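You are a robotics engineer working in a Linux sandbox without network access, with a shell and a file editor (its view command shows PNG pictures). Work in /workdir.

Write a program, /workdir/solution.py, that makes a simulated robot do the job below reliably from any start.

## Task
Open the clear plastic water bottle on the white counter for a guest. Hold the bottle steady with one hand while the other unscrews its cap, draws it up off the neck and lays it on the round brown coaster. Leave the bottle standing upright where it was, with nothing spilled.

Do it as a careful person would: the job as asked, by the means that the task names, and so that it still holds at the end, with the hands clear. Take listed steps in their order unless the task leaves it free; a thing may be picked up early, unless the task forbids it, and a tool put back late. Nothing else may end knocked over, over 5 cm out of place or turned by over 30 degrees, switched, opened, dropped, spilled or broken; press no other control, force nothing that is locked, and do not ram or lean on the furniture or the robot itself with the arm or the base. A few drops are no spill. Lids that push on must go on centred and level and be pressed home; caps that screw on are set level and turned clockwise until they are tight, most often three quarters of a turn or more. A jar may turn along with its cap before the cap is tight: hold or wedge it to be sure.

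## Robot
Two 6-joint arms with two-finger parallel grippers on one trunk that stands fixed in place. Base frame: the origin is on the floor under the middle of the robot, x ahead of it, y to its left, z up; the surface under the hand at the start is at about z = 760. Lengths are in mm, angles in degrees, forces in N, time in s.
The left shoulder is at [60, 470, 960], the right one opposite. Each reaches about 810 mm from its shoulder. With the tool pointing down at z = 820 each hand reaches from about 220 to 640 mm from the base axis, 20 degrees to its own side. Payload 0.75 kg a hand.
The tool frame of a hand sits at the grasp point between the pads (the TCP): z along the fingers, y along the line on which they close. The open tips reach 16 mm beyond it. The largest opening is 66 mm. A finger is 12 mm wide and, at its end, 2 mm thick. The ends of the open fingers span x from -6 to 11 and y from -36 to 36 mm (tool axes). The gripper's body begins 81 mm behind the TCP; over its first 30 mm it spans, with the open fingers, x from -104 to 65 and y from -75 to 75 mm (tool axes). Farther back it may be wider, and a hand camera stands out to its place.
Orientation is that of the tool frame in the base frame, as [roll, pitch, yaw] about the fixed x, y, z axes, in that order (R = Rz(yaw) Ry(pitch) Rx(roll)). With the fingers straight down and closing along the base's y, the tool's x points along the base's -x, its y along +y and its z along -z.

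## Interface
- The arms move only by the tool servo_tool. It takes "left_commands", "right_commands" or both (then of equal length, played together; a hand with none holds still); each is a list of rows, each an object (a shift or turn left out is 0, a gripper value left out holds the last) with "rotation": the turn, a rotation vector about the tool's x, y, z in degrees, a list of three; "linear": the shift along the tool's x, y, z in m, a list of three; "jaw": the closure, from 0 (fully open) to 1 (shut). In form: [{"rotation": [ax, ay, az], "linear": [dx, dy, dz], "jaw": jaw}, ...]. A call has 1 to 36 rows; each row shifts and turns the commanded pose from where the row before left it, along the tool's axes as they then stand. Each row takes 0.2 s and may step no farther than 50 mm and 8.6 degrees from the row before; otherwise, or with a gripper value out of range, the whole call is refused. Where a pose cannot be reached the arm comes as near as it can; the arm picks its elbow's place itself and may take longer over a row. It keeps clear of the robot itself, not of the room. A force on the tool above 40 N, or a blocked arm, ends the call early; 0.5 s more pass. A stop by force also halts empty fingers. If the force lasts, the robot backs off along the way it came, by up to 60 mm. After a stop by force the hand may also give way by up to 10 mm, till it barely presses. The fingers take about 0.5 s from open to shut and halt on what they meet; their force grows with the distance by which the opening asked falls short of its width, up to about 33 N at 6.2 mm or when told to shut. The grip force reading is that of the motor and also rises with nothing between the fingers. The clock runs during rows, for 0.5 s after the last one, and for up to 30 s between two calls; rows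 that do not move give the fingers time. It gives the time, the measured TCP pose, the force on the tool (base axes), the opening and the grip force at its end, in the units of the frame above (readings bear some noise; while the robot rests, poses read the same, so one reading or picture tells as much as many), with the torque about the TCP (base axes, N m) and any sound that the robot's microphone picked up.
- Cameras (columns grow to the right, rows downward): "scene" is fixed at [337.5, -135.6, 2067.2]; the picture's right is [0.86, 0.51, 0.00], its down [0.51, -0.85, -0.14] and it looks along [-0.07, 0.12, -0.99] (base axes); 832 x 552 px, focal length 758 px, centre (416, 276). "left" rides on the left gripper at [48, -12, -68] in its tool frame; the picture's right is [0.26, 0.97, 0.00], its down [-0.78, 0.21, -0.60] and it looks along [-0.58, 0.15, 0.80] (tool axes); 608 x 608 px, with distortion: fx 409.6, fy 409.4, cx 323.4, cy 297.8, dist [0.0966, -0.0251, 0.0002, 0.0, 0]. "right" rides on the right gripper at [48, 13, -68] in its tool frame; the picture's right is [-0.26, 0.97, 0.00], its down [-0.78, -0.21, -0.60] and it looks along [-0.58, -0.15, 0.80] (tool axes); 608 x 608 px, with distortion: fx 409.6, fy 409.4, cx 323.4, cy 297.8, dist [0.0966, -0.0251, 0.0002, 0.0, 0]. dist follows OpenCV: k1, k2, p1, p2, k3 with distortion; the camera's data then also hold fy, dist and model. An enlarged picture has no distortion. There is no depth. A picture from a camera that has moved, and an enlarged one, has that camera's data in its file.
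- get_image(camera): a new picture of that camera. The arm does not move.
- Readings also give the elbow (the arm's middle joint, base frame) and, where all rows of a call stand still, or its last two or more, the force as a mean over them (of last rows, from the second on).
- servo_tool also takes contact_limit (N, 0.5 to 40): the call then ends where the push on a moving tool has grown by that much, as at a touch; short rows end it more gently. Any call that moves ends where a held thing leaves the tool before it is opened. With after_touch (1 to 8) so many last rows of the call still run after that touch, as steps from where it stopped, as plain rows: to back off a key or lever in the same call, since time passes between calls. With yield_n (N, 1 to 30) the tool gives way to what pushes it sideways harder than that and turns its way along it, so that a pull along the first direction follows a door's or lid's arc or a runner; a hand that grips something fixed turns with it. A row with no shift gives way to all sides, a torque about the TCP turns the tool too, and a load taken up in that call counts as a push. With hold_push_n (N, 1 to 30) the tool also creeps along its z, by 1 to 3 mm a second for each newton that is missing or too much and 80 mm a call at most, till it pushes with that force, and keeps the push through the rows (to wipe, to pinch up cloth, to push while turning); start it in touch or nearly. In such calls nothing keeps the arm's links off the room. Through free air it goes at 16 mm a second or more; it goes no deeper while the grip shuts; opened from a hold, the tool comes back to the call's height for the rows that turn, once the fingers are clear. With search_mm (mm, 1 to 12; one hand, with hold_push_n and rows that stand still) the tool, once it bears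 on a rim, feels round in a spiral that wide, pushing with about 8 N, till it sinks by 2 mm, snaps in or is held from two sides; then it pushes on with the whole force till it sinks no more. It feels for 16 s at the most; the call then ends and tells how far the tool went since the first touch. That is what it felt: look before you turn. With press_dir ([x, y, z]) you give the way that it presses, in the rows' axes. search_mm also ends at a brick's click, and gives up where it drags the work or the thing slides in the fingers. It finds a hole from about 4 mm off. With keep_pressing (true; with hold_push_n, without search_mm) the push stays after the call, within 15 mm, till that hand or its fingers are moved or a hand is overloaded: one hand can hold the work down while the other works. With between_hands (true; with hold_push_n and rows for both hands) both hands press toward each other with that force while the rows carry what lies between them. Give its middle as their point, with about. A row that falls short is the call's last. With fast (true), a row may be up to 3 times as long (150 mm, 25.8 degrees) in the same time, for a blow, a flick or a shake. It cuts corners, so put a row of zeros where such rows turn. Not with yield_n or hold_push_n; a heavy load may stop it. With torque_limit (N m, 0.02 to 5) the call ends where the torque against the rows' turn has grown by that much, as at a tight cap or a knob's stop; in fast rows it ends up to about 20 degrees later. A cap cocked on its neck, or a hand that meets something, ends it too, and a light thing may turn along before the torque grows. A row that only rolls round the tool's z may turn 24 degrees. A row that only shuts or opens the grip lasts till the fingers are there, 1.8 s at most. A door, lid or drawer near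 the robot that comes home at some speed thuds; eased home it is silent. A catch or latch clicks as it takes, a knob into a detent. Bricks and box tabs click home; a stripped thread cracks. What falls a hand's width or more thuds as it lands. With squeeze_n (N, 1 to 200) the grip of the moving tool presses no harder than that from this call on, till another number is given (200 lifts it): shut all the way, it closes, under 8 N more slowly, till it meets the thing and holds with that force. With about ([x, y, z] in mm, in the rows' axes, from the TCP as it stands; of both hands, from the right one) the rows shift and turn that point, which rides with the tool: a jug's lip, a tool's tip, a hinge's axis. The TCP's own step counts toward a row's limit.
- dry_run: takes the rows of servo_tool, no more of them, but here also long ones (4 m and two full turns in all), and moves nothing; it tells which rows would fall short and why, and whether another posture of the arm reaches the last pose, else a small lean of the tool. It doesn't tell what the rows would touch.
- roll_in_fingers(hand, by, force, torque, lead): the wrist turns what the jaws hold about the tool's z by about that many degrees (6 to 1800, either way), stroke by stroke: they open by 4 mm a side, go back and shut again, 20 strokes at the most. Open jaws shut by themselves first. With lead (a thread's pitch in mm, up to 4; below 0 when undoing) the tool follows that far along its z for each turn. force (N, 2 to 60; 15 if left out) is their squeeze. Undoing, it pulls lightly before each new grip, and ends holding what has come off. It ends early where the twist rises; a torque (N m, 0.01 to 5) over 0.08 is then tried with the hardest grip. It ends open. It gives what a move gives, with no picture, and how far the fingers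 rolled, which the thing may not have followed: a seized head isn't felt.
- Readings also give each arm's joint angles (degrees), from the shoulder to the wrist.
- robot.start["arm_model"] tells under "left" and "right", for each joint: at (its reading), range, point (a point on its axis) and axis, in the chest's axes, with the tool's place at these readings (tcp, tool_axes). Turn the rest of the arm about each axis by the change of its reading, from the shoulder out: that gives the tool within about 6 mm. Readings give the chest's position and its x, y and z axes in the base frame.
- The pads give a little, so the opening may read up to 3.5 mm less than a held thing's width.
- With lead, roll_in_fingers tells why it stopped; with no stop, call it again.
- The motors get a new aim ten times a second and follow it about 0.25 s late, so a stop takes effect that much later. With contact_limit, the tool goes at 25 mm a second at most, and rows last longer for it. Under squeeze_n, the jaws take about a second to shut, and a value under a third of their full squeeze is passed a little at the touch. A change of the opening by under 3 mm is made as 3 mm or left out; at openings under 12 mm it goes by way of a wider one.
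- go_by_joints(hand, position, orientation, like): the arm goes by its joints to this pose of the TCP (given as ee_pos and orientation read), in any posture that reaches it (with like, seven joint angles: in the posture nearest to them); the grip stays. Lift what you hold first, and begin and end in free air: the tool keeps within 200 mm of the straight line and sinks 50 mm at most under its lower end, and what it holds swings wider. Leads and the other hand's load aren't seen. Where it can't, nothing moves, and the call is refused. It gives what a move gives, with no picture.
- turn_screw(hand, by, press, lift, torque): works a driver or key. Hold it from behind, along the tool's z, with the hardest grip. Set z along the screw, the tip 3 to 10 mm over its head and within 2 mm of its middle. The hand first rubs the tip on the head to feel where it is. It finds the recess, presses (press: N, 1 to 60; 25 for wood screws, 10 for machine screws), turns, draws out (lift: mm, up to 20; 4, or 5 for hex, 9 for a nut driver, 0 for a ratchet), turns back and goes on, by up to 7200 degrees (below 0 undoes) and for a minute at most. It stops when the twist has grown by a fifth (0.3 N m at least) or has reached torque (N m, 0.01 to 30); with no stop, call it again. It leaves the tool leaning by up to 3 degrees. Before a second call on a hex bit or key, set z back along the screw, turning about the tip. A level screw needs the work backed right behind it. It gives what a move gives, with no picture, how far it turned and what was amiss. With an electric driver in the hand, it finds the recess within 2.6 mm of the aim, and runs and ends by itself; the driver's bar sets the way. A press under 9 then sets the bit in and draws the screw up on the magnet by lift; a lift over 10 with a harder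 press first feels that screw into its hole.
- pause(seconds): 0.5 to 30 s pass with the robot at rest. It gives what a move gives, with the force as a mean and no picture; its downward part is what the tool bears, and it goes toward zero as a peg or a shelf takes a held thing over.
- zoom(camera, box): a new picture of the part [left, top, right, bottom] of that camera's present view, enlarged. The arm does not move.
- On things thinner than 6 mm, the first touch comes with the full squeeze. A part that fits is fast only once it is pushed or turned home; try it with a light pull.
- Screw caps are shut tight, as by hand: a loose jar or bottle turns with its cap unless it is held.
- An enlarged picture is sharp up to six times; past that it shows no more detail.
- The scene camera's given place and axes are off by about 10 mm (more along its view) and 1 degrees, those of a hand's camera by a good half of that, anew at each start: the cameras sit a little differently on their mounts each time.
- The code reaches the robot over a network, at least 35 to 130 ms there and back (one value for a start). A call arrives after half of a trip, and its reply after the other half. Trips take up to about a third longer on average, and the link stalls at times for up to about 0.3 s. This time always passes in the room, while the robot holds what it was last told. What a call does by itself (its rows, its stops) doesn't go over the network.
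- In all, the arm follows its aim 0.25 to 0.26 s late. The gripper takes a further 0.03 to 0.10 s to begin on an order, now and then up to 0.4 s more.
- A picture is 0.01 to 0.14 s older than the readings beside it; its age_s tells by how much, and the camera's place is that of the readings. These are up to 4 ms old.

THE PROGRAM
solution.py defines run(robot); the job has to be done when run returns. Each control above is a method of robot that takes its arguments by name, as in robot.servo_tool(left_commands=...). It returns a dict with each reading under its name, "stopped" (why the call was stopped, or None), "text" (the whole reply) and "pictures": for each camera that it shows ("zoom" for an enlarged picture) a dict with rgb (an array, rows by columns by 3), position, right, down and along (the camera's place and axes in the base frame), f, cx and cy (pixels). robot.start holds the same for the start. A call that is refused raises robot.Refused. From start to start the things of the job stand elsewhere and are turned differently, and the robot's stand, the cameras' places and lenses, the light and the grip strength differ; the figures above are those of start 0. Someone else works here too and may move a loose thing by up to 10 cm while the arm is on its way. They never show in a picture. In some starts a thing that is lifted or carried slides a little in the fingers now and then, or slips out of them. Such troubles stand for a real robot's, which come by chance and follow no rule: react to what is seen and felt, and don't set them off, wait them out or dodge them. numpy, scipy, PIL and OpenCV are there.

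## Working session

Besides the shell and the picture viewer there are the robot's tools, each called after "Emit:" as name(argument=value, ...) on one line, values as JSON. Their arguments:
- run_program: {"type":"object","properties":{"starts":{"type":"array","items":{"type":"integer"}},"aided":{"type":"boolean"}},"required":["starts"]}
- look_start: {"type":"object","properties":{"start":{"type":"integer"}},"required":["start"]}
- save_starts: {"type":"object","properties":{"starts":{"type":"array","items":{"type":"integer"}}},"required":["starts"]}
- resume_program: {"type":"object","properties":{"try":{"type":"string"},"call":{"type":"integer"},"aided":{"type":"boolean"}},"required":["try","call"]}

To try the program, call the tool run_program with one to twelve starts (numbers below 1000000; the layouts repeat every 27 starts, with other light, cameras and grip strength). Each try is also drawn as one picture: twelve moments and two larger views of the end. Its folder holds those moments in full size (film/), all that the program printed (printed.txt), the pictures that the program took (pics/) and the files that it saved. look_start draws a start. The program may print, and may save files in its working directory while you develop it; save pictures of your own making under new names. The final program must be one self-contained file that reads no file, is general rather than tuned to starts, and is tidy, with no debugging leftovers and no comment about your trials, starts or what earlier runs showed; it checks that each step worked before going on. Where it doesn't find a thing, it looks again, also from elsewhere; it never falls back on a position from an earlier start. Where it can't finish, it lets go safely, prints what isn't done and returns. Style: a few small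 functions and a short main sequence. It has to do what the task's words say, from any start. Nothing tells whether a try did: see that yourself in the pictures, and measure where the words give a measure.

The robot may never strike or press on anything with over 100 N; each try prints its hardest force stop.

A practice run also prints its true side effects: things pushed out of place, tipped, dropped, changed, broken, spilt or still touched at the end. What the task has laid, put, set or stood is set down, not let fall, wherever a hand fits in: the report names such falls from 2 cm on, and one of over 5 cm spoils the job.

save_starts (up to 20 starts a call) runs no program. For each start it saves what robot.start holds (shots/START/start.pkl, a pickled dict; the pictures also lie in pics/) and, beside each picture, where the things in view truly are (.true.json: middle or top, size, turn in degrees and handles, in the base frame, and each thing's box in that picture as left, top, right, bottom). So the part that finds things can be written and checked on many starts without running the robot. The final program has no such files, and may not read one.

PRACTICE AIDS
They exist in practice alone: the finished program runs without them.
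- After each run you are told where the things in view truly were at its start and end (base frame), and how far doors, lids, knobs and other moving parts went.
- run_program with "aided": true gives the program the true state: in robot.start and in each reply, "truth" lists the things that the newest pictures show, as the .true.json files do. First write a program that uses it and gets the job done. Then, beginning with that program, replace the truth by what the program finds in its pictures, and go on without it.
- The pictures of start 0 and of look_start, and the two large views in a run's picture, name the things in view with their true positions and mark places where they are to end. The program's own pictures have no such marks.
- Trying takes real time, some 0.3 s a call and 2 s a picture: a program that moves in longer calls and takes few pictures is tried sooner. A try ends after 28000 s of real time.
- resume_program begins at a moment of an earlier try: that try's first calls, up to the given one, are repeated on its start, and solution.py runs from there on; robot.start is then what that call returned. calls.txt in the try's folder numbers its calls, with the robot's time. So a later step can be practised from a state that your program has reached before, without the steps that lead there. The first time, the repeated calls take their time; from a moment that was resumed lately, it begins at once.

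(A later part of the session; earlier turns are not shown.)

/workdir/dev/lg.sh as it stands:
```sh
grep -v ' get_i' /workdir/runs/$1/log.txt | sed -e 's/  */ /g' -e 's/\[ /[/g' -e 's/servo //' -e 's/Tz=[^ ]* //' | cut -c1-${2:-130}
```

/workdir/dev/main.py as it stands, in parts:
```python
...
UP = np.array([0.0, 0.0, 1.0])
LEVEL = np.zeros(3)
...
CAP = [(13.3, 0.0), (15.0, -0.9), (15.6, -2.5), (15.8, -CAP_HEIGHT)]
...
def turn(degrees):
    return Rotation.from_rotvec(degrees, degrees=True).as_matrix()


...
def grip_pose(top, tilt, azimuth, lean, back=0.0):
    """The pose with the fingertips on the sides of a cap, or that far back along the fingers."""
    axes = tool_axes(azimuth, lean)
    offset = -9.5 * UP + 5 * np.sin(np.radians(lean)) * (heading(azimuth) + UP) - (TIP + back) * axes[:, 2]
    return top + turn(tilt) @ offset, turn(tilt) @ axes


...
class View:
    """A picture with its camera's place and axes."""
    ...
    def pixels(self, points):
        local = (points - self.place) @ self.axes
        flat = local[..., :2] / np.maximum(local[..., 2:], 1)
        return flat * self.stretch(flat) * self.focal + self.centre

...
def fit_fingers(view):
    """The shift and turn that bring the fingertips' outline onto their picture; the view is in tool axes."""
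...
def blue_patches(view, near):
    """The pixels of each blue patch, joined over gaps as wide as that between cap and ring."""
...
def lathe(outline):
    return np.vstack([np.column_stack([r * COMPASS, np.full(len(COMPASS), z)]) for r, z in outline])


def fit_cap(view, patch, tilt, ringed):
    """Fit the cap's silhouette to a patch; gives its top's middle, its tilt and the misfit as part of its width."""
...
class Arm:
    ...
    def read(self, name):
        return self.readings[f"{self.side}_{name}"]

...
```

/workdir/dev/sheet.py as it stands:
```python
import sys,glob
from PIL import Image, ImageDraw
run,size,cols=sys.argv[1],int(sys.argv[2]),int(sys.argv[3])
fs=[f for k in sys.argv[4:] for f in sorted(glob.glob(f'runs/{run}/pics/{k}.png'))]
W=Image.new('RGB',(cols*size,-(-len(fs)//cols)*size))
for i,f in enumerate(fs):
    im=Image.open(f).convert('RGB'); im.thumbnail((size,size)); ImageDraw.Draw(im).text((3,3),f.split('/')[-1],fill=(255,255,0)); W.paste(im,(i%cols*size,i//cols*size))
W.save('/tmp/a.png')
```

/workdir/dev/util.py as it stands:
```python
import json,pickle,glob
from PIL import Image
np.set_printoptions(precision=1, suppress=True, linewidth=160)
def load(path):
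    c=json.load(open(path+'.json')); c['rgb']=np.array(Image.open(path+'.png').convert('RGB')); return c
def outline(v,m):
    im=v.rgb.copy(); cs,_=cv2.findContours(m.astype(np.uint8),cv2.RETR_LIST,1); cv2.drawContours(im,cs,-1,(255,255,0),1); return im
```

Emit:
run_program(starts=[0,1,2,3,4,17], aided=true)

```text
start 0: the program ran to its end; ended at 296 s after 240 calls; force stops 0; side effects: spare water/cap was dropped, not set down; picture: runs/013_start0/film.png
truly, at the start (base frame, mm): water bottle middle [331.0, 37.0, 866.0], turned 2.0 degrees; coaster middle [374.0, -167.0, 763.0], turned 149.0 degrees; lid middle [331.0, 37.0, 970.0], turned 2.0 degrees; used clear glass middle [550.0, 230.0, 819.0], turned 0.0 degrees
truly, at the end (base frame, mm): water bottle middle [331.0, 32.0, 866.0], turned 3.0 degrees; coaster middle [375.0, -167.0, 763.0], turned 148.0 degrees; lid middle [355.0, -70.0, 766.0], turned 32.0 degrees; used clear glass middle [550.0, 230.0, 819.0], turned 0.0 degrees
[94] trouble: the right arm was stopped (stopped in row 7 (right hand): the held thing left the tool; the commanded pose is now the measured one)
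[134] trouble: the right arm was stopped (stopped in row 8 (right hand): the held thing left the tool; the commanded pose is now the measured one)
[203] trouble: the cap is not where it was seen before
[214] trouble: the cap is not where it was seen before
[225] trouble: the cap is not where it was seen before
[236] trouble: the cap is not where it was seen before
Not done: the cap is not on the coaster, as the cap is not where it was seen before.

start 1: the program ran to its end; ended at 208 s after 160 calls; force stops 2, the hardest at 40 N; side effects: none; picture: runs/013_start1/film.png
truly, at the start (base frame, mm): water bottle middle [466.0, -2.0, 866.0], turned -23.0 degrees; coaster middle [345.0, -54.0, 763.0], turned -79.0 degrees; lid middle [466.0, -2.0, 970.0], turned -23.0 degrees; used clear glass middle [600.0, 230.0, 819.0], turned 0.0 degrees
truly, at the end (base frame, mm): water bottle middle [458.0, -8.0, 866.0], turned -22.0 degrees; coaster middle [346.0, -53.0, 763.0], turned -79.0 degrees; lid middle [345.0, -48.0, 772.0], turned -151.0 degrees; used clear glass middle [600.0, 230.0, 819.0], turned 0.0 degrees
truly, parts that move: top right drawer unit drawer slides from 0 (shut) to 455 (open) mm: 0 at the start, 0 to 0 on the way, 0 at the end
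[49] trouble: the right arm was stopped (stopped in row 14 (right hand): the force on the tool passed its limit at 40 N (the readings are from after the stop); the commanded pose is now the measured one)
[94] trouble: the right arm was stopped (stopped in row 14 (right hand): the force on the tool passed its limit at 40 N (the readings are from after the stop); the commanded pose is now the measured one)
Done: the bottle is open and its cap lies on the coaster.

start 2: the program ran to its end; ended at 239 s after 166 calls; force stops 0; side effects: none; picture: runs/013_start2/film.png
truly, at the start (base frame, mm): water bottle middle [372.0, 156.0, 866.0], turned -178.0 degrees; coaster middle [420.0, -250.0, 763.0], turned 165.0 degrees; lid middle [372.0, 156.0, 970.0], turned -178.0 degrees; amber glass middle [590.0, 370.0, 821.0], turned 20.0 degrees; used clear glass middle [600.0, 230.0, 819.0], turned 0.0 degrees
truly, at the end (base frame, mm): water bottle middle [370.0, 152.0, 866.0], turned -178.0 degrees; coaster middle [421.0, -249.0, 763.0], turned 165.0 degrees; amber glass middle [590.0, 370.0, 821.0], turned 20.0 degrees; lid middle [415.0, -251.0, 772.0], turned 6.0 degrees; used clear glass middle [600.0, 230.0, 819.0], turned 0.0 degrees
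truly, parts that move: top right drawer unit drawer slides from 0 (shut) to 455 (open) mm: 0 at the start, 0 to 0 on the way, 0 at the end
[17] trouble: the cap is not where it was seen before
[48] trouble: the cap is not where it was seen before
[73] trouble: the cap is not where it was seen before
Done: the bottle is open and its cap lies on the coaster.

start 3: the program ran to its end; ended at 138 s after 93 calls; force stops 0; side effects: none; picture: runs/013_start3/film.png
truly, at the start (base frame, mm): water bottle middle [357.0, -34.0, 866.0], turned 4.0 degrees; coaster middle [440.0, -337.0, 763.0], turned -144.0 degrees; lid middle [357.0, -34.0, 970.0], turned 4.0 degrees; used clear glass middle [600.0, 130.0, 819.0], turned 0.0 degrees
truly, at the end (base frame, mm): water bottle middle [352.0, -37.0, 866.0], turned 4.0 degrees; coaster middle [442.0, -337.0, 763.0], turned -144.0 degrees; used clear glass middle [600.0, 130.0, 819.0], turned 0.0 degrees; lid middle [452.0, -334.0, 772.0], turned -147.0 degrees; amber glass middle [590.0, 270.0, 821.0], turned 20.0 degrees
Done: the bottle is open and its cap lies on the coaster.

start 4: the program ran to its end; ended at 279 s after 256 calls; force stops 0; side effects: none; picture: runs/013_start4/film.png
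truly, at the start (base frame, mm): water bottle middle [573.0, 3.0, 866.0], turned 75.0 degrees; coaster middle [626.0, -141.0, 763.0], turned -96.0 degrees; lid middle [573.0, 3.0, 970.0], turned 75.0 degrees
truly, at the end (base frame, mm): water bottle middle [569.0, 17.0, 866.0], turned 119.0 degrees; coaster middle [626.0, -141.0, 763.0], turned -96.0 degrees; lid middle [569.0, 17.0, 970.0], turned 119.0 degrees
truly, parts that move: top right drawer unit drawer slides from 0 (shut) to 455 (open) mm: 0 at the start, 0 to 0 on the way, 0 at the end
[2] trouble: the loose cap is out of reach
[34] trouble: the cap is not where it was seen before
[80] trouble: the cap is not where it was seen before
[122] trouble: the cap is not where it was seen before
[162] trouble: the cap is not where it was seen before
[204] trouble: the cap is not where it was seen before
[248] trouble: the cap is not where it was seen before
Not done: the cap is not on the coaster, as the cap is not where it was seen before.

start 17: the program ran to its end; ended at 311 s after 283 calls; force stops 0; side effects: spare water/cap on the floor; picture: runs/013_start17/film.png
truly, at the start (base frame, mm): water bottle middle [316.0, 182.0, 866.0], turned -99.0 degrees; coaster middle [438.0, 124.0, 763.0], turned -107.0 degrees; lid middle [316.0, 182.0, 970.0], turned -99.0 degrees; used clear glass middle [262.0, 516.0, 819.0], turned 45.0 degrees
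truly, at the end (base frame, mm): water bottle middle [313.0, 176.0, 866.0], turned -98.0 degrees; coaster middle [438.0, 124.0, 763.0], turned -107.0 degrees; used clear glass middle [262.0, 516.0, 819.0], turned 45.0 degrees
truly, parts that move: top right drawer unit drawer slides from 0 (shut) to 455 (open) mm: 0 at the start, 0 to 0 on the way, 0 at the end; second right drawer unit drawer slides from 0 (shut) to 455 (open) mm: 0 at the start, 0 to 0 on the way, 0 at the end
[114] trouble: no camera shows the cap
[147] trouble: no camera shows the cap
[180] trouble: no camera shows the cap
[213] trouble: no camera shows the cap
[246] trouble: no camera shows the cap
[279] trouble: no camera shows the cap
Not done: the cap is not on the coaster, as no camera shows the cap.
```

```bash
cd /workdir; sh dev/lg.sh 013_start0 150 | sed 's/| w [^|]*//' | awk '/^8[5-9] |^9[0-4] /{p=1} p' | grep -v -e 'find_coaster None' -e 'find_cap None' -e zoom | head -75
```

```text
85 rx2 t=125 p=[315.7 -172.5 1048.5] F=[9 12 2] o=30.3 g=31.3 | l [312 -175 1024] y-117 t8 
86 rx7 t=127 p=[311. -175.4 908.4] F=[-1 2 6] o=30.3 g=30.9 | l [311 -182 884] y-118 t7 
 # fit_rim ([381.6 -158.7 771.3], 0.528)
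 # find_coaster [381.6 -158.7 771.3]
88 rx3 t=128 p=[334.9 -173.5 855.1] F=[-8 -10 4] o=30.3 g=31.5 | l [335 -182 831] y-119 t9 
 # fit_rim ([230.6 -147.4 892.6], 0.0278)
91 dry_r rx8 | l [336 -181 831] y-119 t8 every row is in reach
 # way_down (14.1, 30)
92 rx8 t=130 p=[336. -172.9 1026.3] F=[1 2 -10] o=30.3 g=31.2 | l [332 -177 1002] y-116 t10 
93 rx2 t=132 p=[316.3 -174.3 1047.6] F=[9 12 3] o=30.3 g=32.1 | l [313 -177 1023] y-116 t8 
94 rx7 t=134 p=[315. -176.9 923.7] F=[2 2 2] o=0.0 g=25.9 | l [297 -188 766] y-33 t180 STOP stopped in row 7 (right hand): the 
 # TROUBLE the right arm was stopped (stopped in row 7 (right hand): the held thing left the tool; the commanded pose is now the measured one)
95 rx2 jaw=0.00 t=135 p=[315.1 -177. 923.7] F=[1 3 2] o=66.0 g=0.1 | l [297 -188 766] y-33 t180 
96 rx8 t=138 p=[279.6 -186.8 1008.1] F=[3 1 -10] o=66.0 g=0.1 | l [297 -188 766] y-33 t180 
97 rx4 t=139 p=[280.2 -184.6 1091.5] F=[1 2 -9] o=66.0 g=0.0 | l [297 -188 766] y-33 t180 
98 go_by right t=141 p=[275.4 -89.8 1073.5] F=[-11 -16 -10] o=66.0 g=0.1 | l [297 -188 766] y-33 t180 
99 lx2 jaw=0.00 t=142 p=[326.4 36. 923.6] F=[-1 2 -3] o=66.0 g=0.0 | l [297 -188 766] y-33 t180 
100 lx8 t=144 p=[303.9 99.5 955.5] F=[7 -9 -9] o=66.0 g=0.0 | l [297 -188 766] y-33 t180 
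101 lx6 t=146 p=[303. 101.4 1086.3] F=[0 0 -10] o=66.0 g=0.0 | l [297 -188 766] y-33 t180 
102 go_by left t=149 p=[261. 130.7 1072.9] F=[-9 13 -9] o=66.0 g=0.0 | l [297 -188 766] y-33 t180 
 # fit_cap ([295.2 -176.4 780.9], [-1.2 0.3 0. ], 0.00182)
 # fit_cap ([295.3 -176.4 783.3], [-0.6 -0.3 0. ], 0.00191)
 # find_cap [295.1 -176.7 776. ]
 # fit_rim ([373.1 -155.5 734.3], 1)
 # find_coaster [373.1 -155.5 734.3]
 # survey ([295.1 -176.7 776. ], [373.1 -155.5 734.3])
105 dry_r rx6 | l [297 -188 766] y-33 t180 every row is in reach
 # way_down (21.3, 30)
106 rx7 t=152 p=[231.2 -199.8 1038.7] F=[4 12 6] o=66.0 g=0.1 | l [297 -188 766] y-33 t180 
107 rx6 t=154 p=[228.5 -205.2 906.6] F=[0 0 7] o=66.0 g=0.1 | l [297 -188 766] y-33 t180 
 # fit_cap ([310.5 -176.3 777.5], [-0. -1.3 0. ], 0.00999)
109 rx5 t=155 p=[279.8 -192.1 817.4] F=[-6 -9 5] o=66.0 g=0.0 | l [297 -188 766] y-33 t180 
 # fit_cap ([300.6 -176. 777.5], [-0.2 -1.8 0. ], 0.00995)
111 rx5 t=157 p=[296.2 -175.6 784.1] F=[-7 -8 7] o=66.0 g=0.0 | l [297 -188 766] y-33 t180 
 # fit_cap ([298.4 -176.1 777. ], [1.2 -0.9 0. ], 0.0108)
113 rx6 t=159 p=[292.8 -179.5 784. ] F=[-7 -8 8] o=66.0 g=0.0 | l [297 -188 766] y-33 t180 
 # fit_cap ([298.5 -175.7 777. ], [0.8 -0.7 0. ], 0.0128)
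115 rx2 jaw=1.00 t=160 p=[293.3 -179. 783.9] F=[-6 -9 6] o=29.9 g=33.2 | l [298 -189 767] y-32 t180 
116 rx6 t=162 p=[267.8 -187.3 827.6] F=[8 10 -10] o=29.9 g=33.0 | l [270 -196 810] y-32 t179 
117 dry_r rx8 | l [270 -196 810] y-32 t179 every row is in reach
 # way_down (15.1, 30)
118 rx9 t=165 p=[267.7 -188. 1034.5] F=[1 1 -8] o=29.9 g=33.6 | l [264 -191 1016] y-30 t178 
119 rx2 t=166 p=[302.5 -173.9 1051.8] F=[-7 -10 -7] o=29.9 g=33.4 | l [300 -176 1032] y-36 t178 
120 rx7 t=168 p=[307.4 -174.3 903.1] F=[1 2 8] o=29.9 g=32.9 | l [308 -181 880] y-37 t179 
 # fit_rim ([382.2 -158.8 771.2], 0.611)
 # find_coaster [382.2 -158.8 771.2]
122 rx3 t=169 p=[335.8 -174.3 856.5] F=[-8 -10 5] o=29.9 g=32.6 | l [337 -183 834] y-37 t178 
 # fit_rim ([223.8 -161.9 894.1], 0.0278)
125 dry_r rx7 | l [337 -182 833] y-37 t178 every row is in reach
 # way_down (14, 30)
126 rx8 t=172 p=[338.8 -168.8 1025. ] F=[1 0 -9] o=29.6 g=33.4 | l [336 -172 998] y-35 t176 
127 rx2 t=173 p=[316.4 -173.4 1047.5] F=[8 11 2] o=29.6 g=33.0 | l [314 -176 1020] y-35 t178 
128 rx7 t=175 p=[310.2 -180.4 907.3] F=[1 2 7] o=29.6 g=32.5 | l [311 -187 880] y-38 t179 
 # fit_rim ([382.2 -158.7 771.2], 0.528)
 # find_coaster [382.2 -158.7 771.2]
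130 rx3 t=176 p=[334.1 -173.5 856.6] F=[-8 -8 4] o=29.6 g=33.0 | l [336 -182 830] y-38 t178 
 # fit_rim ([227.2 -151. 893.9], 0.0278)
133 dry_r rx7 | l [336 -181 829] y-38 t178 every row is in reach
 # way_down (14, 30)
134 rx8 t=180 p=[338.7 -169.4 1019.3] F=[1 3 1] o=0.0 g=25.7 | l [300 -190 766] y-35 t180 STOP stopped in row 8 (right hand): t
 # TROUBLE the right arm was stopped (stopped in row 8 (right hand): the held thing left the tool; the commanded pose is now the measured one)
135 rx2 jaw=0.00 t=181 p=[338.8 -169.5 1019.2] F=[1 2 1] o=66.0 g=0.0 | l [300 -190 766] y-35 t180 
136 rx8 t=183 p=[308.7 -174. 1104.2] F=[1 1 -10] o=66.0 g=0.2 | l [300 -190 766] y-35 t180 
137 go_by right t=185 p=[275.7 -90. 1073.7] F=[-11 -16 -11] o=66.0 g=0.2 | l [300 -190 766] y-35 t180 
 # fit_cap ([297.9 -178. 785.3], [-1.5 0.6 0. ], 0.00136)
 # fit_cap ([298.1 -177.9 790. ], [-1.4 0.4 0. ], 0.00148)
 # find_cap [297.7 -178.3 776. ]
 # fit_rim ([373.1 -155.5 734.8], 1)
 # find_coaster [373.1 -155.5 734.8]
 # survey ([297.7 -178.3 776. ], [373.1 -155.5 734.8])
140 dry_r rx6 | l [300 -190 766] y-35 t180 every row is in reach
 # way_down (20.8, 30)
141 rx7 t=187 p=[232.8 -199.8 1036.9] F=[5 12 5] o=66.0 g=0.1 | l [300 -190 766] y-35 t180 
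142 rx6 t=189 p=[231.2 -208.5 905.9] F=[0 2 7] o=66.0 g=0.0 | l [300 -190 766] y-35 t180 
 # fit_cap ([312.9 -178.4 777.8], [0.3 -2.3 0. ], 0.00997)
```

View /workdir/runs/013_start0/film.png

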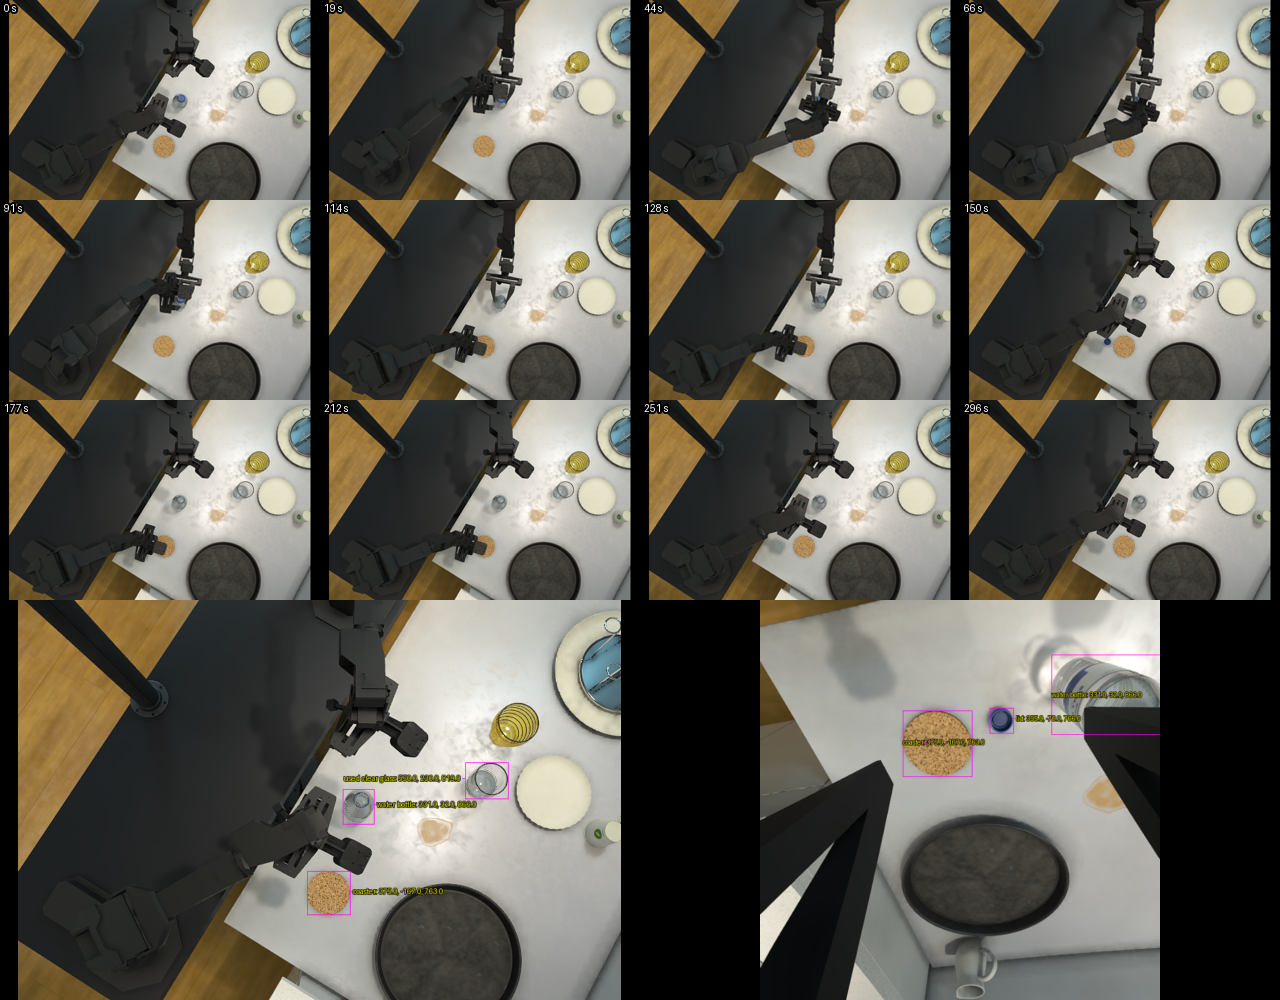

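```bash
cd /workdir; cat > dev/slide.py <<'E'
import re,sys,numpy as np
o=[]
for l in open(f'/workdir/runs/{sys.argv[1]}/log.txt'):
    m=re.match(r'(\d+) servo ([lr]).* t=(\d+) p=\[(.*?)\].* o=([\d.]+).*\| l \[(.*?)\] y\S+ t(\d+)',l)
    if m and 20<float(m[5])<36:
        p,c=(np.array(m[i].split(),float) for i in(4,6)); o.append(f'{m[1]}@{m[3]}s:{(p-c)[2]:.0f}/z{c[2]:.0f}/t{m[7]}')
    elif 'STOP' in l: o.append('STOP'+l.split()[0])
print(' '.join(o))
E
python dev/slide.py 013_start0;  sh dev/lg.sh 013_start0 150 | sed 's/| w [^|]*//' | grep -A4 -e '^20[0-3] ' | head -12; ls runs/013_start0/pics | grep png | tr '\n' ' ' | cut -c1-1500
```

```text
31@33s:18/z970/t0 32@38s:8/z971/t1 33@42s:8/z971/t1 43@55s:18/z971/t1 44@60s:8/z972/t2 45@64s:8/z972/t2 53@75s:17/z972/t2 54@80s:6/z973/t2 55@84s:6/z975/t1 63@95s:19/z973/t1 64@100s:8/z980/t2 65@104s:8/z998/t2 66@106s:8/z1009/t3 68@107s:8/z1033/t3 69@111s:19/z1033/t7 70@113s:18/z890/t6 72@114s:16/z840/t7 76@117s:17/z1008/t9 77@118s:18/z1030/t7 78@120s:17/z891/t5 80@121s:16/z840/t6 84@124s:24/z1001/t10 85@125s:24/z1024/t8 86@127s:24/z884/t7 88@128s:24/z831/t9 92@130s:24/z1002/t10 93@132s:25/z1023/t8 STOP94 115@160s:17/z767/t180 116@162s:18/z810/t179 118@165s:18/z1016/t178 119@166s:20/z1032/t178 120@168s:23/z880/t179 122@169s:22/z834/t178 126@172s:27/z998/t176 127@173s:28/z1020/t178 128@175s:27/z880/t179 130@176s:27/z830/t178 STOP134 150@196s:16/z767/t180 151@198s:18/z809/t178 153@200s:19/z1016/t177 154@201s:20/z1031/t177 155@203s:19/z884/t179 157@205s:19/z838/t177 161@207s:19/z1006/t176 162@208s:20/z1028/t178 163@210s:20/z889/t178 165@212s:19/z838/t177 169@214s:19/z1007/t175 170@215s:20/z1029/t178 171@218s:19/z886/t178 173@219s:18/z840/t178 177@222s:20/z1005/t176 178@222s:19/z1029/t177 179@224s:20/z890/t178 181@226s:18/z837/t177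 185@228s:22/z1002/t175 186@232s:13/z1042/t176 187@234s:14/z888/t178 188@235s:16/z782/t180 189@238s:15/z767/t180 190@239s:15/z767/t180
200 dry_r rx6 | l [355 -70 766] y32 t180 every row is in reach
 # way_down (20.3, 30)
201 rx7 t=254 p=[313.7 -107.6 1030.7] F=[8 16 3] o=66.0 g=0.0 | l [355 -70 766] y32 t180 
202 rx6 t=256 p=[311.5 -111.2 911.9] F=[2 2 7] o=66.0 g=0.1 | l [355 -70 766] y32 t180 
 # fit_cap ([369.2 -59. 775.6], [7.2 15.4 0. ], 0.0157)
 # fit_cap ([761.4 557.1 418.9], [11.8 -9.4 0. ], 0.136)
 # TROUBLE the cap is not where it was seen before
204 rx2 jaw=0.00 t=257 p=[311.3 -111.3 910.9] F=[1 1 7] o=66.0 g=0.0 | l [355 -70 766] y32 t180 
000_left.png 000_right.png 000_scene.png 001_scene.png 002_zoom.png 006_right.png 009_right.png 011_left.png 014_left.png 016_left.png 020_right.png 022_right.png 024_right.png 026_right.png 029_right.png 031_right.png 035_right.png 046_right.png 048_right.png 050_right.png 062_right.png 064_right.png 075_right.png 077_right.png 089_right.png 091_right.png 092_scene.png 097_right.png 100_right.png 101_scene.png 106_right.png 109_right.png 110_scene.png 125_scene.png 126_zoom.png 130_right.png 132_right.png 134_right.png 137_right.png 145_right.png 147_right.png 148_scene.png 153_right.png 155_right.png 156_scene.png 162_scene.png 163_zoom.png 167_right.png 169_right.png 171_right.png 173_right.png 181_right.png 183_right.png 184_scene.png 189_right.png 191_right.png 192_scene.png 197_right.png 199_right.png 200_scene.png 205_right.png 207_right.png 208_scene.png 223_scene.png 224_left.png 225_right.png 229_right.png 234_scene.png 235_left.png 236_right.png 240_right.png 245_scene.png 246_left.png 247_right.png 251_right.png 256_scene.png 257_left.png 258_right.png 262_right.png 
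```

```bash
cd /workdir; python dev/sheet.py 013_start0 380 4 '077_right' '089_right' '091_right' '106_right' '145_right' '153_right' '173_right' '229_right'
```

```text
(no output)
```

View /tmp/a.png

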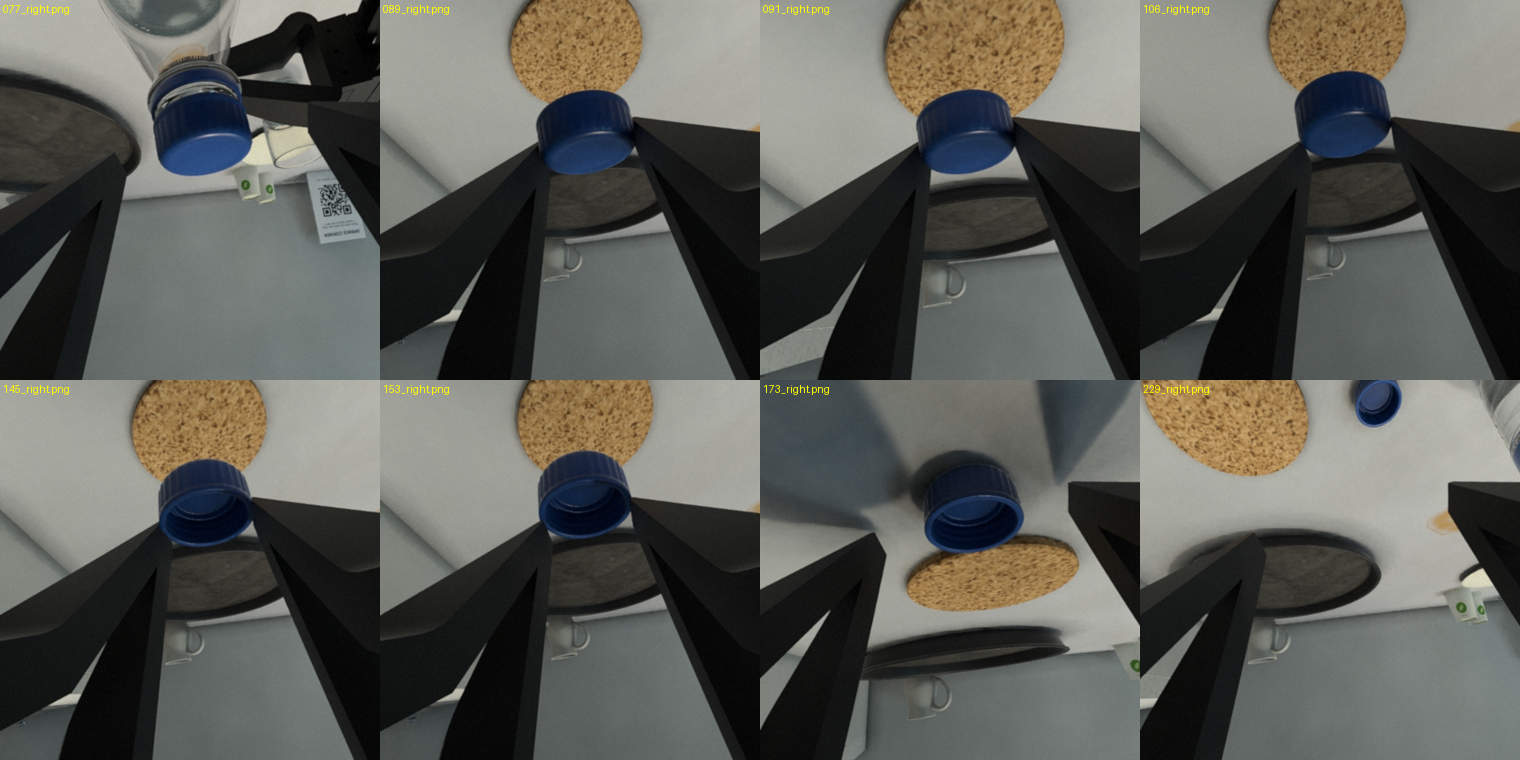

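```bash
cd /workdir; cat > dev/replay.py <<'E'
exec(open('/workdir/dev/main.py').read()); exec(open('/workdir/dev/util.py').read())
def eye_of(run,side):
    s=int(run.split('start')[1]); st=pickle.load(open(f'/workdir/shots/{s%27}/start.pkl','rb'))
    pic=load(f'/workdir/runs/{run}/pics/000_{side}')
    nom=np.array([48,-12.5 if side=='left' else 12.5,-68.])
    st0=st['pictures'][side]; pos=np.array(st[side+'_ee_pos']); R=Rotation.from_euler('xyz',st[side+'_orientation'],degrees=True).as_matrix()
    v0=View(st0); p0,A0=R.T@(v0.place-pos),R.T@v0.axes
    shift,twist=fit_fingers(View(pic,p0,A0))
    return (p0,A0),(twist.T@(p0-shift),twist.T@A0)
_e={}
def rview(run,name):
    side=name.split('_')[1]; pic=load(f'/workdir/runs/{run}/pics/{name}'); v=View(pic)
    if side not in('left','right'): return v,None
    if (run,side) not in _e: _e[run,side]=eye_of(run,side)
    (p0,A0),(p1,A1)=_e[run,side]
    R=v.axes@np.linalg.inv(A0); pos=v.place-R@p0
    return View(pic,pos+R@p1,R@A1),(pos,R)
E
cat > /tmp/t7.py <<'E'
exec(open('dev/replay.py').read())
run='013_start0'; tiles=[]
for n in '077 089 106 145 153'.split():
    v,(pos,R)=rview(run,n+'_right')
    b=blue_patches(v,pos)[0]; top,tilt,e=fit_cap(v,b,LEVEL,n=='077')
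    g=grip_pose(LEVEL,LEVEL,0,30); print(n,'in tool',R.T@(top-pos),'nominal',g[1].T@(-g[0]),'axis',np.degrees(R.T@turn(tilt)@UP),np.degrees(g[1].T@UP),e.round(3))
    im=v.rgb.copy()
    for q in v.pixels(lathe(CAP)@turn(tilt).T+top): cv2.circle(im,tuple(q.astype(int)),1,(255,255,0),-1)
    w=33.3 if n=='077' else 15.5
    for q in v.pixels(np.array([[x,y,16] for x in(-5,5) for y in(-w,w)])@R.T+pos): cv2.circle(im,tuple(q.astype(int)),2,(255,0,0),-1)
    tiles.append(cv2.resize((255*(im[90:320,160:520]/255)**.6).astype(np.uint8),None,fx=2,fy=2))
Image.fromarray(np.hstack(tiles[:2])).save('/tmp/a.png')
E
python /tmp/t7.py
```

```text
077 in tool [-1.1 -0.9  8.9] nominal [-1.3  0.   8.7] axis [-28.    2.6 -49.9] [-28.6   0.  -49.6] 0.005
089 in tool [-1.8 -0.1  8.8] nominal [-1.3  0.   8.7] axis [-31.3   1.3 -48. ] [-28.6   0.  -49.6] 0.004
106 in tool [ 2.1 -0.  14.5] nominal [-1.3  0.   8.7] axis [-31.8   0.8 -47.6] [-28.6   0.  -49.6] 0.004
145 in tool [-0.2 -0.1 12.5] nominal [-1.3  0.   8.7] axis [-28.4   0.5 -49.7] [-28.6   0.  -49.6] 0.012
153 in tool [ 1.3 -0.1 16.5] nominal [-1.3  0.   8.7] axis [-28.3   0.6 -49.8] [-28.6   0.  -49.6] 0.011
```

View /tmp/a.png

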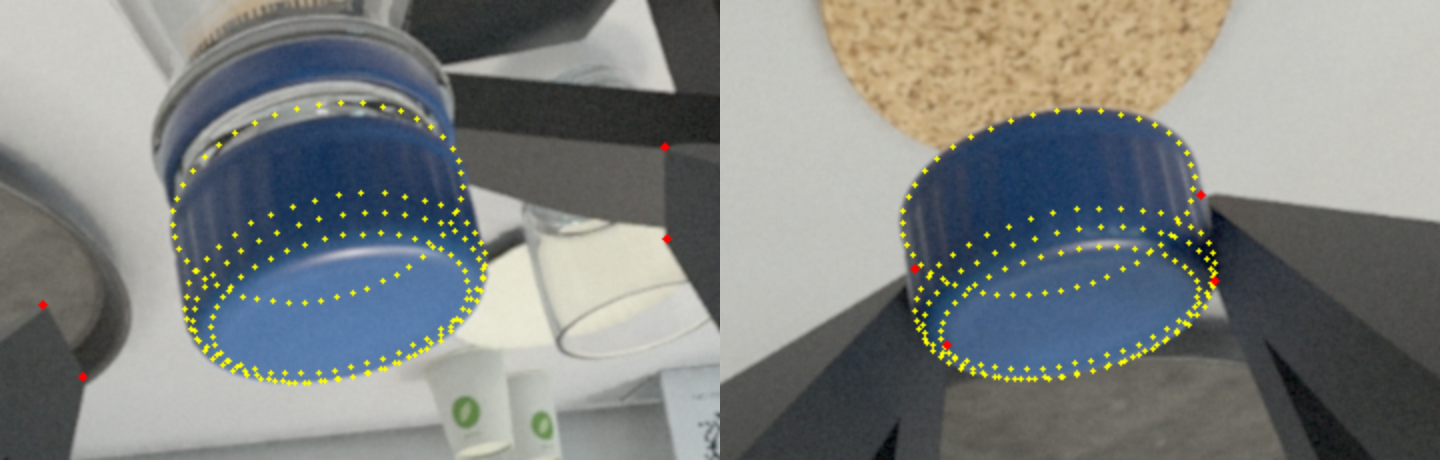

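```bash
cd /workdir; sh dev/lg.sh 013_start1 135 | grep -v -e fit_ -e find_ -e zoom | awk '/plan_swing/{n++} n==3' | head -26; echo; sh dev/lg.sh 013_start2 135 | grep -B3 TROUBLE
```

```text
 # plan_swing (30, [14.4 31.9 49.4 66.9 84.4])
16 rx6 t=18 p=[433.2 -1.6 1041.2] F=[-14 -24 -10] o=66.1 g=0.1 | w [467 -2 867] y-23 t0 | l [467 -3 970] y-23 t0 
18 rx2 t=19 p=[450.3 1.4 1011.5] F=[2 2 6] o=66.1 g=0.1 | w [467 -2 867] y-23 t0 | l [467 -3 970] y-23 t0 
20 rx3 t=20 p=[454.8 -2.7 982.8] F=[17 24 3] o=66.1 g=0.0 | w [467 -3 867] y-23 t0 | l [467 -3 970] y-23 t0 
22 rx3 t=21 p=[458.1 -8.2 982.4] F=[10 14 -2] o=66.1 g=0.0 | w [467 -3 867] y-23 t0 | l [467 -3 970] y-23 t0 
24 rx3 t=23 p=[461.3 -12.5 996.2] F=[-13 -10 -6] o=66.1 g=0.1 | w [467 -3 867] y-23 t0 | l [467 -3 970] y-23 t0 
26 rx3 t=24 p=[466.5 -13.9 1004.2] F=[-20 -16 -6] o=66.1 g=0.1 | w [467 -3 867] y-23 t0 | l [468 -3 970] y-23 t0 
28 rx12 t=27 p=[448.9 -4.8 1011. ] F=[-13 -22 -7] o=66.1 g=0.0 | w [467 -3 867] y-23 t1 | l [468 -4 970] y-23 t1 
29 rx4 t=28 p=[461. 2.3 986.2] F=[-15 -21 -3] o=66.1 g=0.1 | w [467 -3 867] y-23 t1 | l [468 -4 970] y-23 t1 
31 rx6 t=30 p=[464.5 0.3 985.2] F=[-16 -21 -4] o=66.1 g=0.0 | w [467 -3 867] y-23 t1 | l [468 -4 970] y-23 t1 
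33 rx2 jaw=1.00 t=32 p=[465.3 0.6 985.2] F=[-2 -2 5] o=30.8 g=29.1 | w [467 -3 867] y-22 t1 | l [468 -4 970] y-22 t1 
34 rx20 t=36 p=[468.4 -2.6 986.3] F=[-24 -20 -9] o=30.8 g=28.7 | w [467 -2 867] y-22 t2 | l [469 -5 971] y49 t2 
35 rx15 hold_push_n=2 t=40 p=[468.4 -2.9 986.4] F=[-16 -13 -10] o=30.8 g=29.0 | w [466 -3 867] y-22 t2 | l [469 -5 971] y50 t2 
36 rx2 jaw=0.00 t=41 p=[468.6 -1.6 987.7] F=[-2 -2 -2] o=65.8 g=0.1 | w [466 -3 867] y-22 t2 | l [469 -5 971] y50 t2 
37 rx3 t=42 p=[470.7 -11.7 997.3] F=[23 20 3] o=65.8 g=0.0 | w [466 -3 867] y-22 t2 | l [469 -5 971] y50 t2 
38 rx12 t=45 p=[446.1 -10.2 1034.3] F=[-13 -23 -8] o=65.8 g=0.0 | w [466 -3 867] y-22 t2 | l [469 -5 971] y50 t2 
39 rx6 t=47 p=[462.3 0.7 985.9] F=[-15 -21 -5] o=65.8 g=0.0 | w [466 -3 867] y-22 t2 | l [469 -5 971] y50 t2 
41 rx6 t=49 p=[464.3 -0.8 983.2] F=[-4 -2 1] o=65.8 g=0.0 | w [466 -3 867] y-22 t2 | l [469 -5 971] y50 t2 
43 rx6 t=51 p=[465.2 -1.5 990.4] F=[-16 -20 -4] o=65.8 g=0.0 | w [466 -3 867] y-22 t2 | l [469 -5 971] y50 t2 
45 rx6 t=53 p=[464.9 -1.5 988.1] F=[-15 -21 -4] o=65.8 g=0.0 | w [466 -3 867] y-22 t2 | l [469 -5 971] y50 t2 
47 rx2 jaw=1.00 t=54 p=[465.8 -0.7 988.2] F=[-17 -22 0] o=30.5 g=28.9 | w [466 -3 867] y-22 t2 | l [469 -5 971] y49 t2 
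48 rx20 t=59 p=[468.7 -3.6 988.9] F=[-21 -17 -3] o=30.5 g=28.8 | w [466 -3 867] y-22 t2 | l [469 -5 972] y121 t2 
49 rx15 hold_push_n=2 t=62 p=[468. -5. 989.9] F=[-11 -10 -6] o=30.5 g=29.4 | w [464 -5 868] y-22 t2 | l [468 -7 973] y122 t3 STOP stopp
 # TROUBLE the right arm was stopped (stopped in row 14 (right hand): the force on the tool passed its limit at 40 N (the readings are 
50 rx2 jaw=0.00 t=64 p=[468. -5. 990.] F=[-12 -11 -5] o=65.5 g=0.0 | w [464 -5 868] y-22 t3 | l [468 -7 973] y121 t3 stops so far: 1, t
51 rx8 t=66 p=[468.2 -39.9 1064.1] F=[8 6 -5] o=65.5 g=0.0 | w [464 -5 867] y-22 t3 | l [468 -7 972] y121 t3 stops so far: 1, the harde

 # plan_swing (60, [27.7 45.2 62.7 80.2 97.7])
16 rx6 t=19 p=[320.4 121.4 1031.8] F=[-4 -24 -3] o=65.9 g=0.0 | w [372 156 867] y-178 t0 | l [372 155 970] y-178 t0 
 # fit_cap ([389.6 146.4 971.9], [1.9 13.5 0. ], 0.0155)
 # TROUBLE the cap is not where it was seen before
--
47 rx3 t=57 p=[378.3 122.1 964.6] F=[15 25 -1] o=65.9 g=0.1 | w [373 155 867] y-178 t0 | l [373 155 970] y-178 t0 
 # fit_cap ([367. 129.3 987.2], [16.7 22.6 0. ], 0.0466)
 # fit_cap ([494. 628.9 1261.6], [-4.2 -2.9 0. ], 0.0151)
 # TROUBLE the cap is not where it was seen before
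--
 # plan_swing (60, [27.7 45.2 62.7 80.2 97.7])
72 rx6 t=92 p=[321.7 121.6 1032.7] F=[-4 -22 -3] o=65.9 g=0.0 | w [372 155 867] y-178 t0 | l [372 154 970] y-178 t0 
 # fit_cap ([395.5 147.8 969.1], [-1.6 31.5 0. ], 0.0119)
 # TROUBLE the cap is not where it was seen before
```

```bash
cd /workdir; cat > dev/fitsheet.py <<'E'
import sys
exec(open('/workdir/dev/replay.py').read())
tiles=[]
for a in sys.argv[2:]:
    run,n=a.split('/'); v,(pos,R)=rview(run,n)
    ps=blue_patches(v,pos+R[:,2]*30); b=ps[0]; top,tilt,e=fit_cap(v,b,LEVEL,pos[2]>930)
    im=(255*(v.rgb/255)**.7).astype(np.uint8); m=np.zeros(im.shape[:2],np.uint8); m[b[:,1],b[:,0]]=1
    cs,_=cv2.findContours(m,cv2.RETR_LIST,1); cv2.drawContours(im,cs,-1,(255,255,0),1)
    c=b.mean(0); r=int(np.ptp(b,axis=0).max()*.8)
    t=cv2.resize(cv2.getRectSubPix(im,(2*r,2*r),(float(c[0]),float(c[1]))),(300,300))
    cv2.putText(t,f'{run[4:]}/{n[:5]} {tilt[:2].round()} {e:.3f}',(2,14),0,.45,(255,0,0),1); tiles.append(t)
k=int(sys.argv[1]); tiles+=[tiles[0]*0]*(-len(tiles)%k)
Image.fromarray(np.vstack([np.hstack(tiles[i:i+k]) for i in range(0,len(tiles),k)])).save('/tmp/a.png')
E
cat > dev/picof.py <<'E'
import sys,glob,json,re
# picture taken at each call that is followed by TROUBLE
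run=sys.argv[1]; L=open(f'/workdir/runs/{run}/log.txt').read().split('\n')
pics=sorted(f for f in glob.glob(f'/workdir/runs/{run}/pics/*.png') if '/000_' not in f)
i=-1
for l in L:
    if re.match(r'\d+ (get_i|zoom)',l): i+=1
    if 'TROUBLE the cap is not where' in l: print(run+'/'+pics[i].split('/')[-1][:-4],end=' ')
E
sh dev/lg.sh 013_start4 135 | grep -B3 TROUBLE | head -24; python dev/fitsheet.py 5 $(python dev/picof.py 013_start2) $(python dev/picof.py 013_start4)
```

```text
 # survey ([583.8 6.2 976. ], [639. -138.3 752.5])
 # way_down None
 # way_down None
 # TROUBLE the loose cap is out of reach
--
33 rx8 t=29 p=[537.8 -36.6 983.4] F=[7 6 -6] o=66.0 g=0.1 | w [573 3 867] y80 t0 | l [573 3 970] y80 t0 right hand out of reach, approa
 # fit_cap ([561.1 -18.2 982.6], [-23.4 -42.9 0. ], 0.0364)
 # fit_cap ([1049.4 180.6 1245.8], [1.6 0.6 0. ], 0.018)
 # TROUBLE the cap is not where it was seen before
--
79 rx6 t=77 p=[561.4 -11.2 977. ] F=[-12 -12 3] o=66.0 g=0.0 | w [571 6 867] y88 t1 | l [571 5 970] y88 t1 
 # fit_cap ([549.3 -10.5 978.4], [14.6 2.7 0. ], 0.0378)
 # fit_cap ([1037.2 212. 1229.6], [6.6 -5.1 0. ], 0.0153)
 # TROUBLE the cap is not where it was seen before
--
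121 rx8 t=122 p=[536.8 -37.6 996.4] F=[-3 -6 2] o=66.0 g=0.0 | w [571 10 867] y96 t0 | l [571 9 970] y96 t0 right hand out of reach, ap
 # fit_cap ([539.9 -27.5 988.4], [-39.6 -38.6 0. ], 0.033)
 # fit_cap ([1063.6 187.3 1259.8], [2.6 -0.4 0. ], 0.0173)
 # TROUBLE the cap is not where it was seen before
--
161 rx9 t=166 p=[527.2 -33.7 977.7] F=[13 11 -5] o=66.0 g=0.1 | w [571 9 867] y98 t1 | l [571 8 970] y98 t1 right hand out of reach, ap
 # fit_cap ([590.3 -0.4 984.7], [-2.4 11.1 0. ], 0.0252)
 # fit_cap ([1004.5 168.7 1222. ], [0.8 0.4 0. ], 0.0169)
 # TROUBLE the cap is not where it was seen before
```

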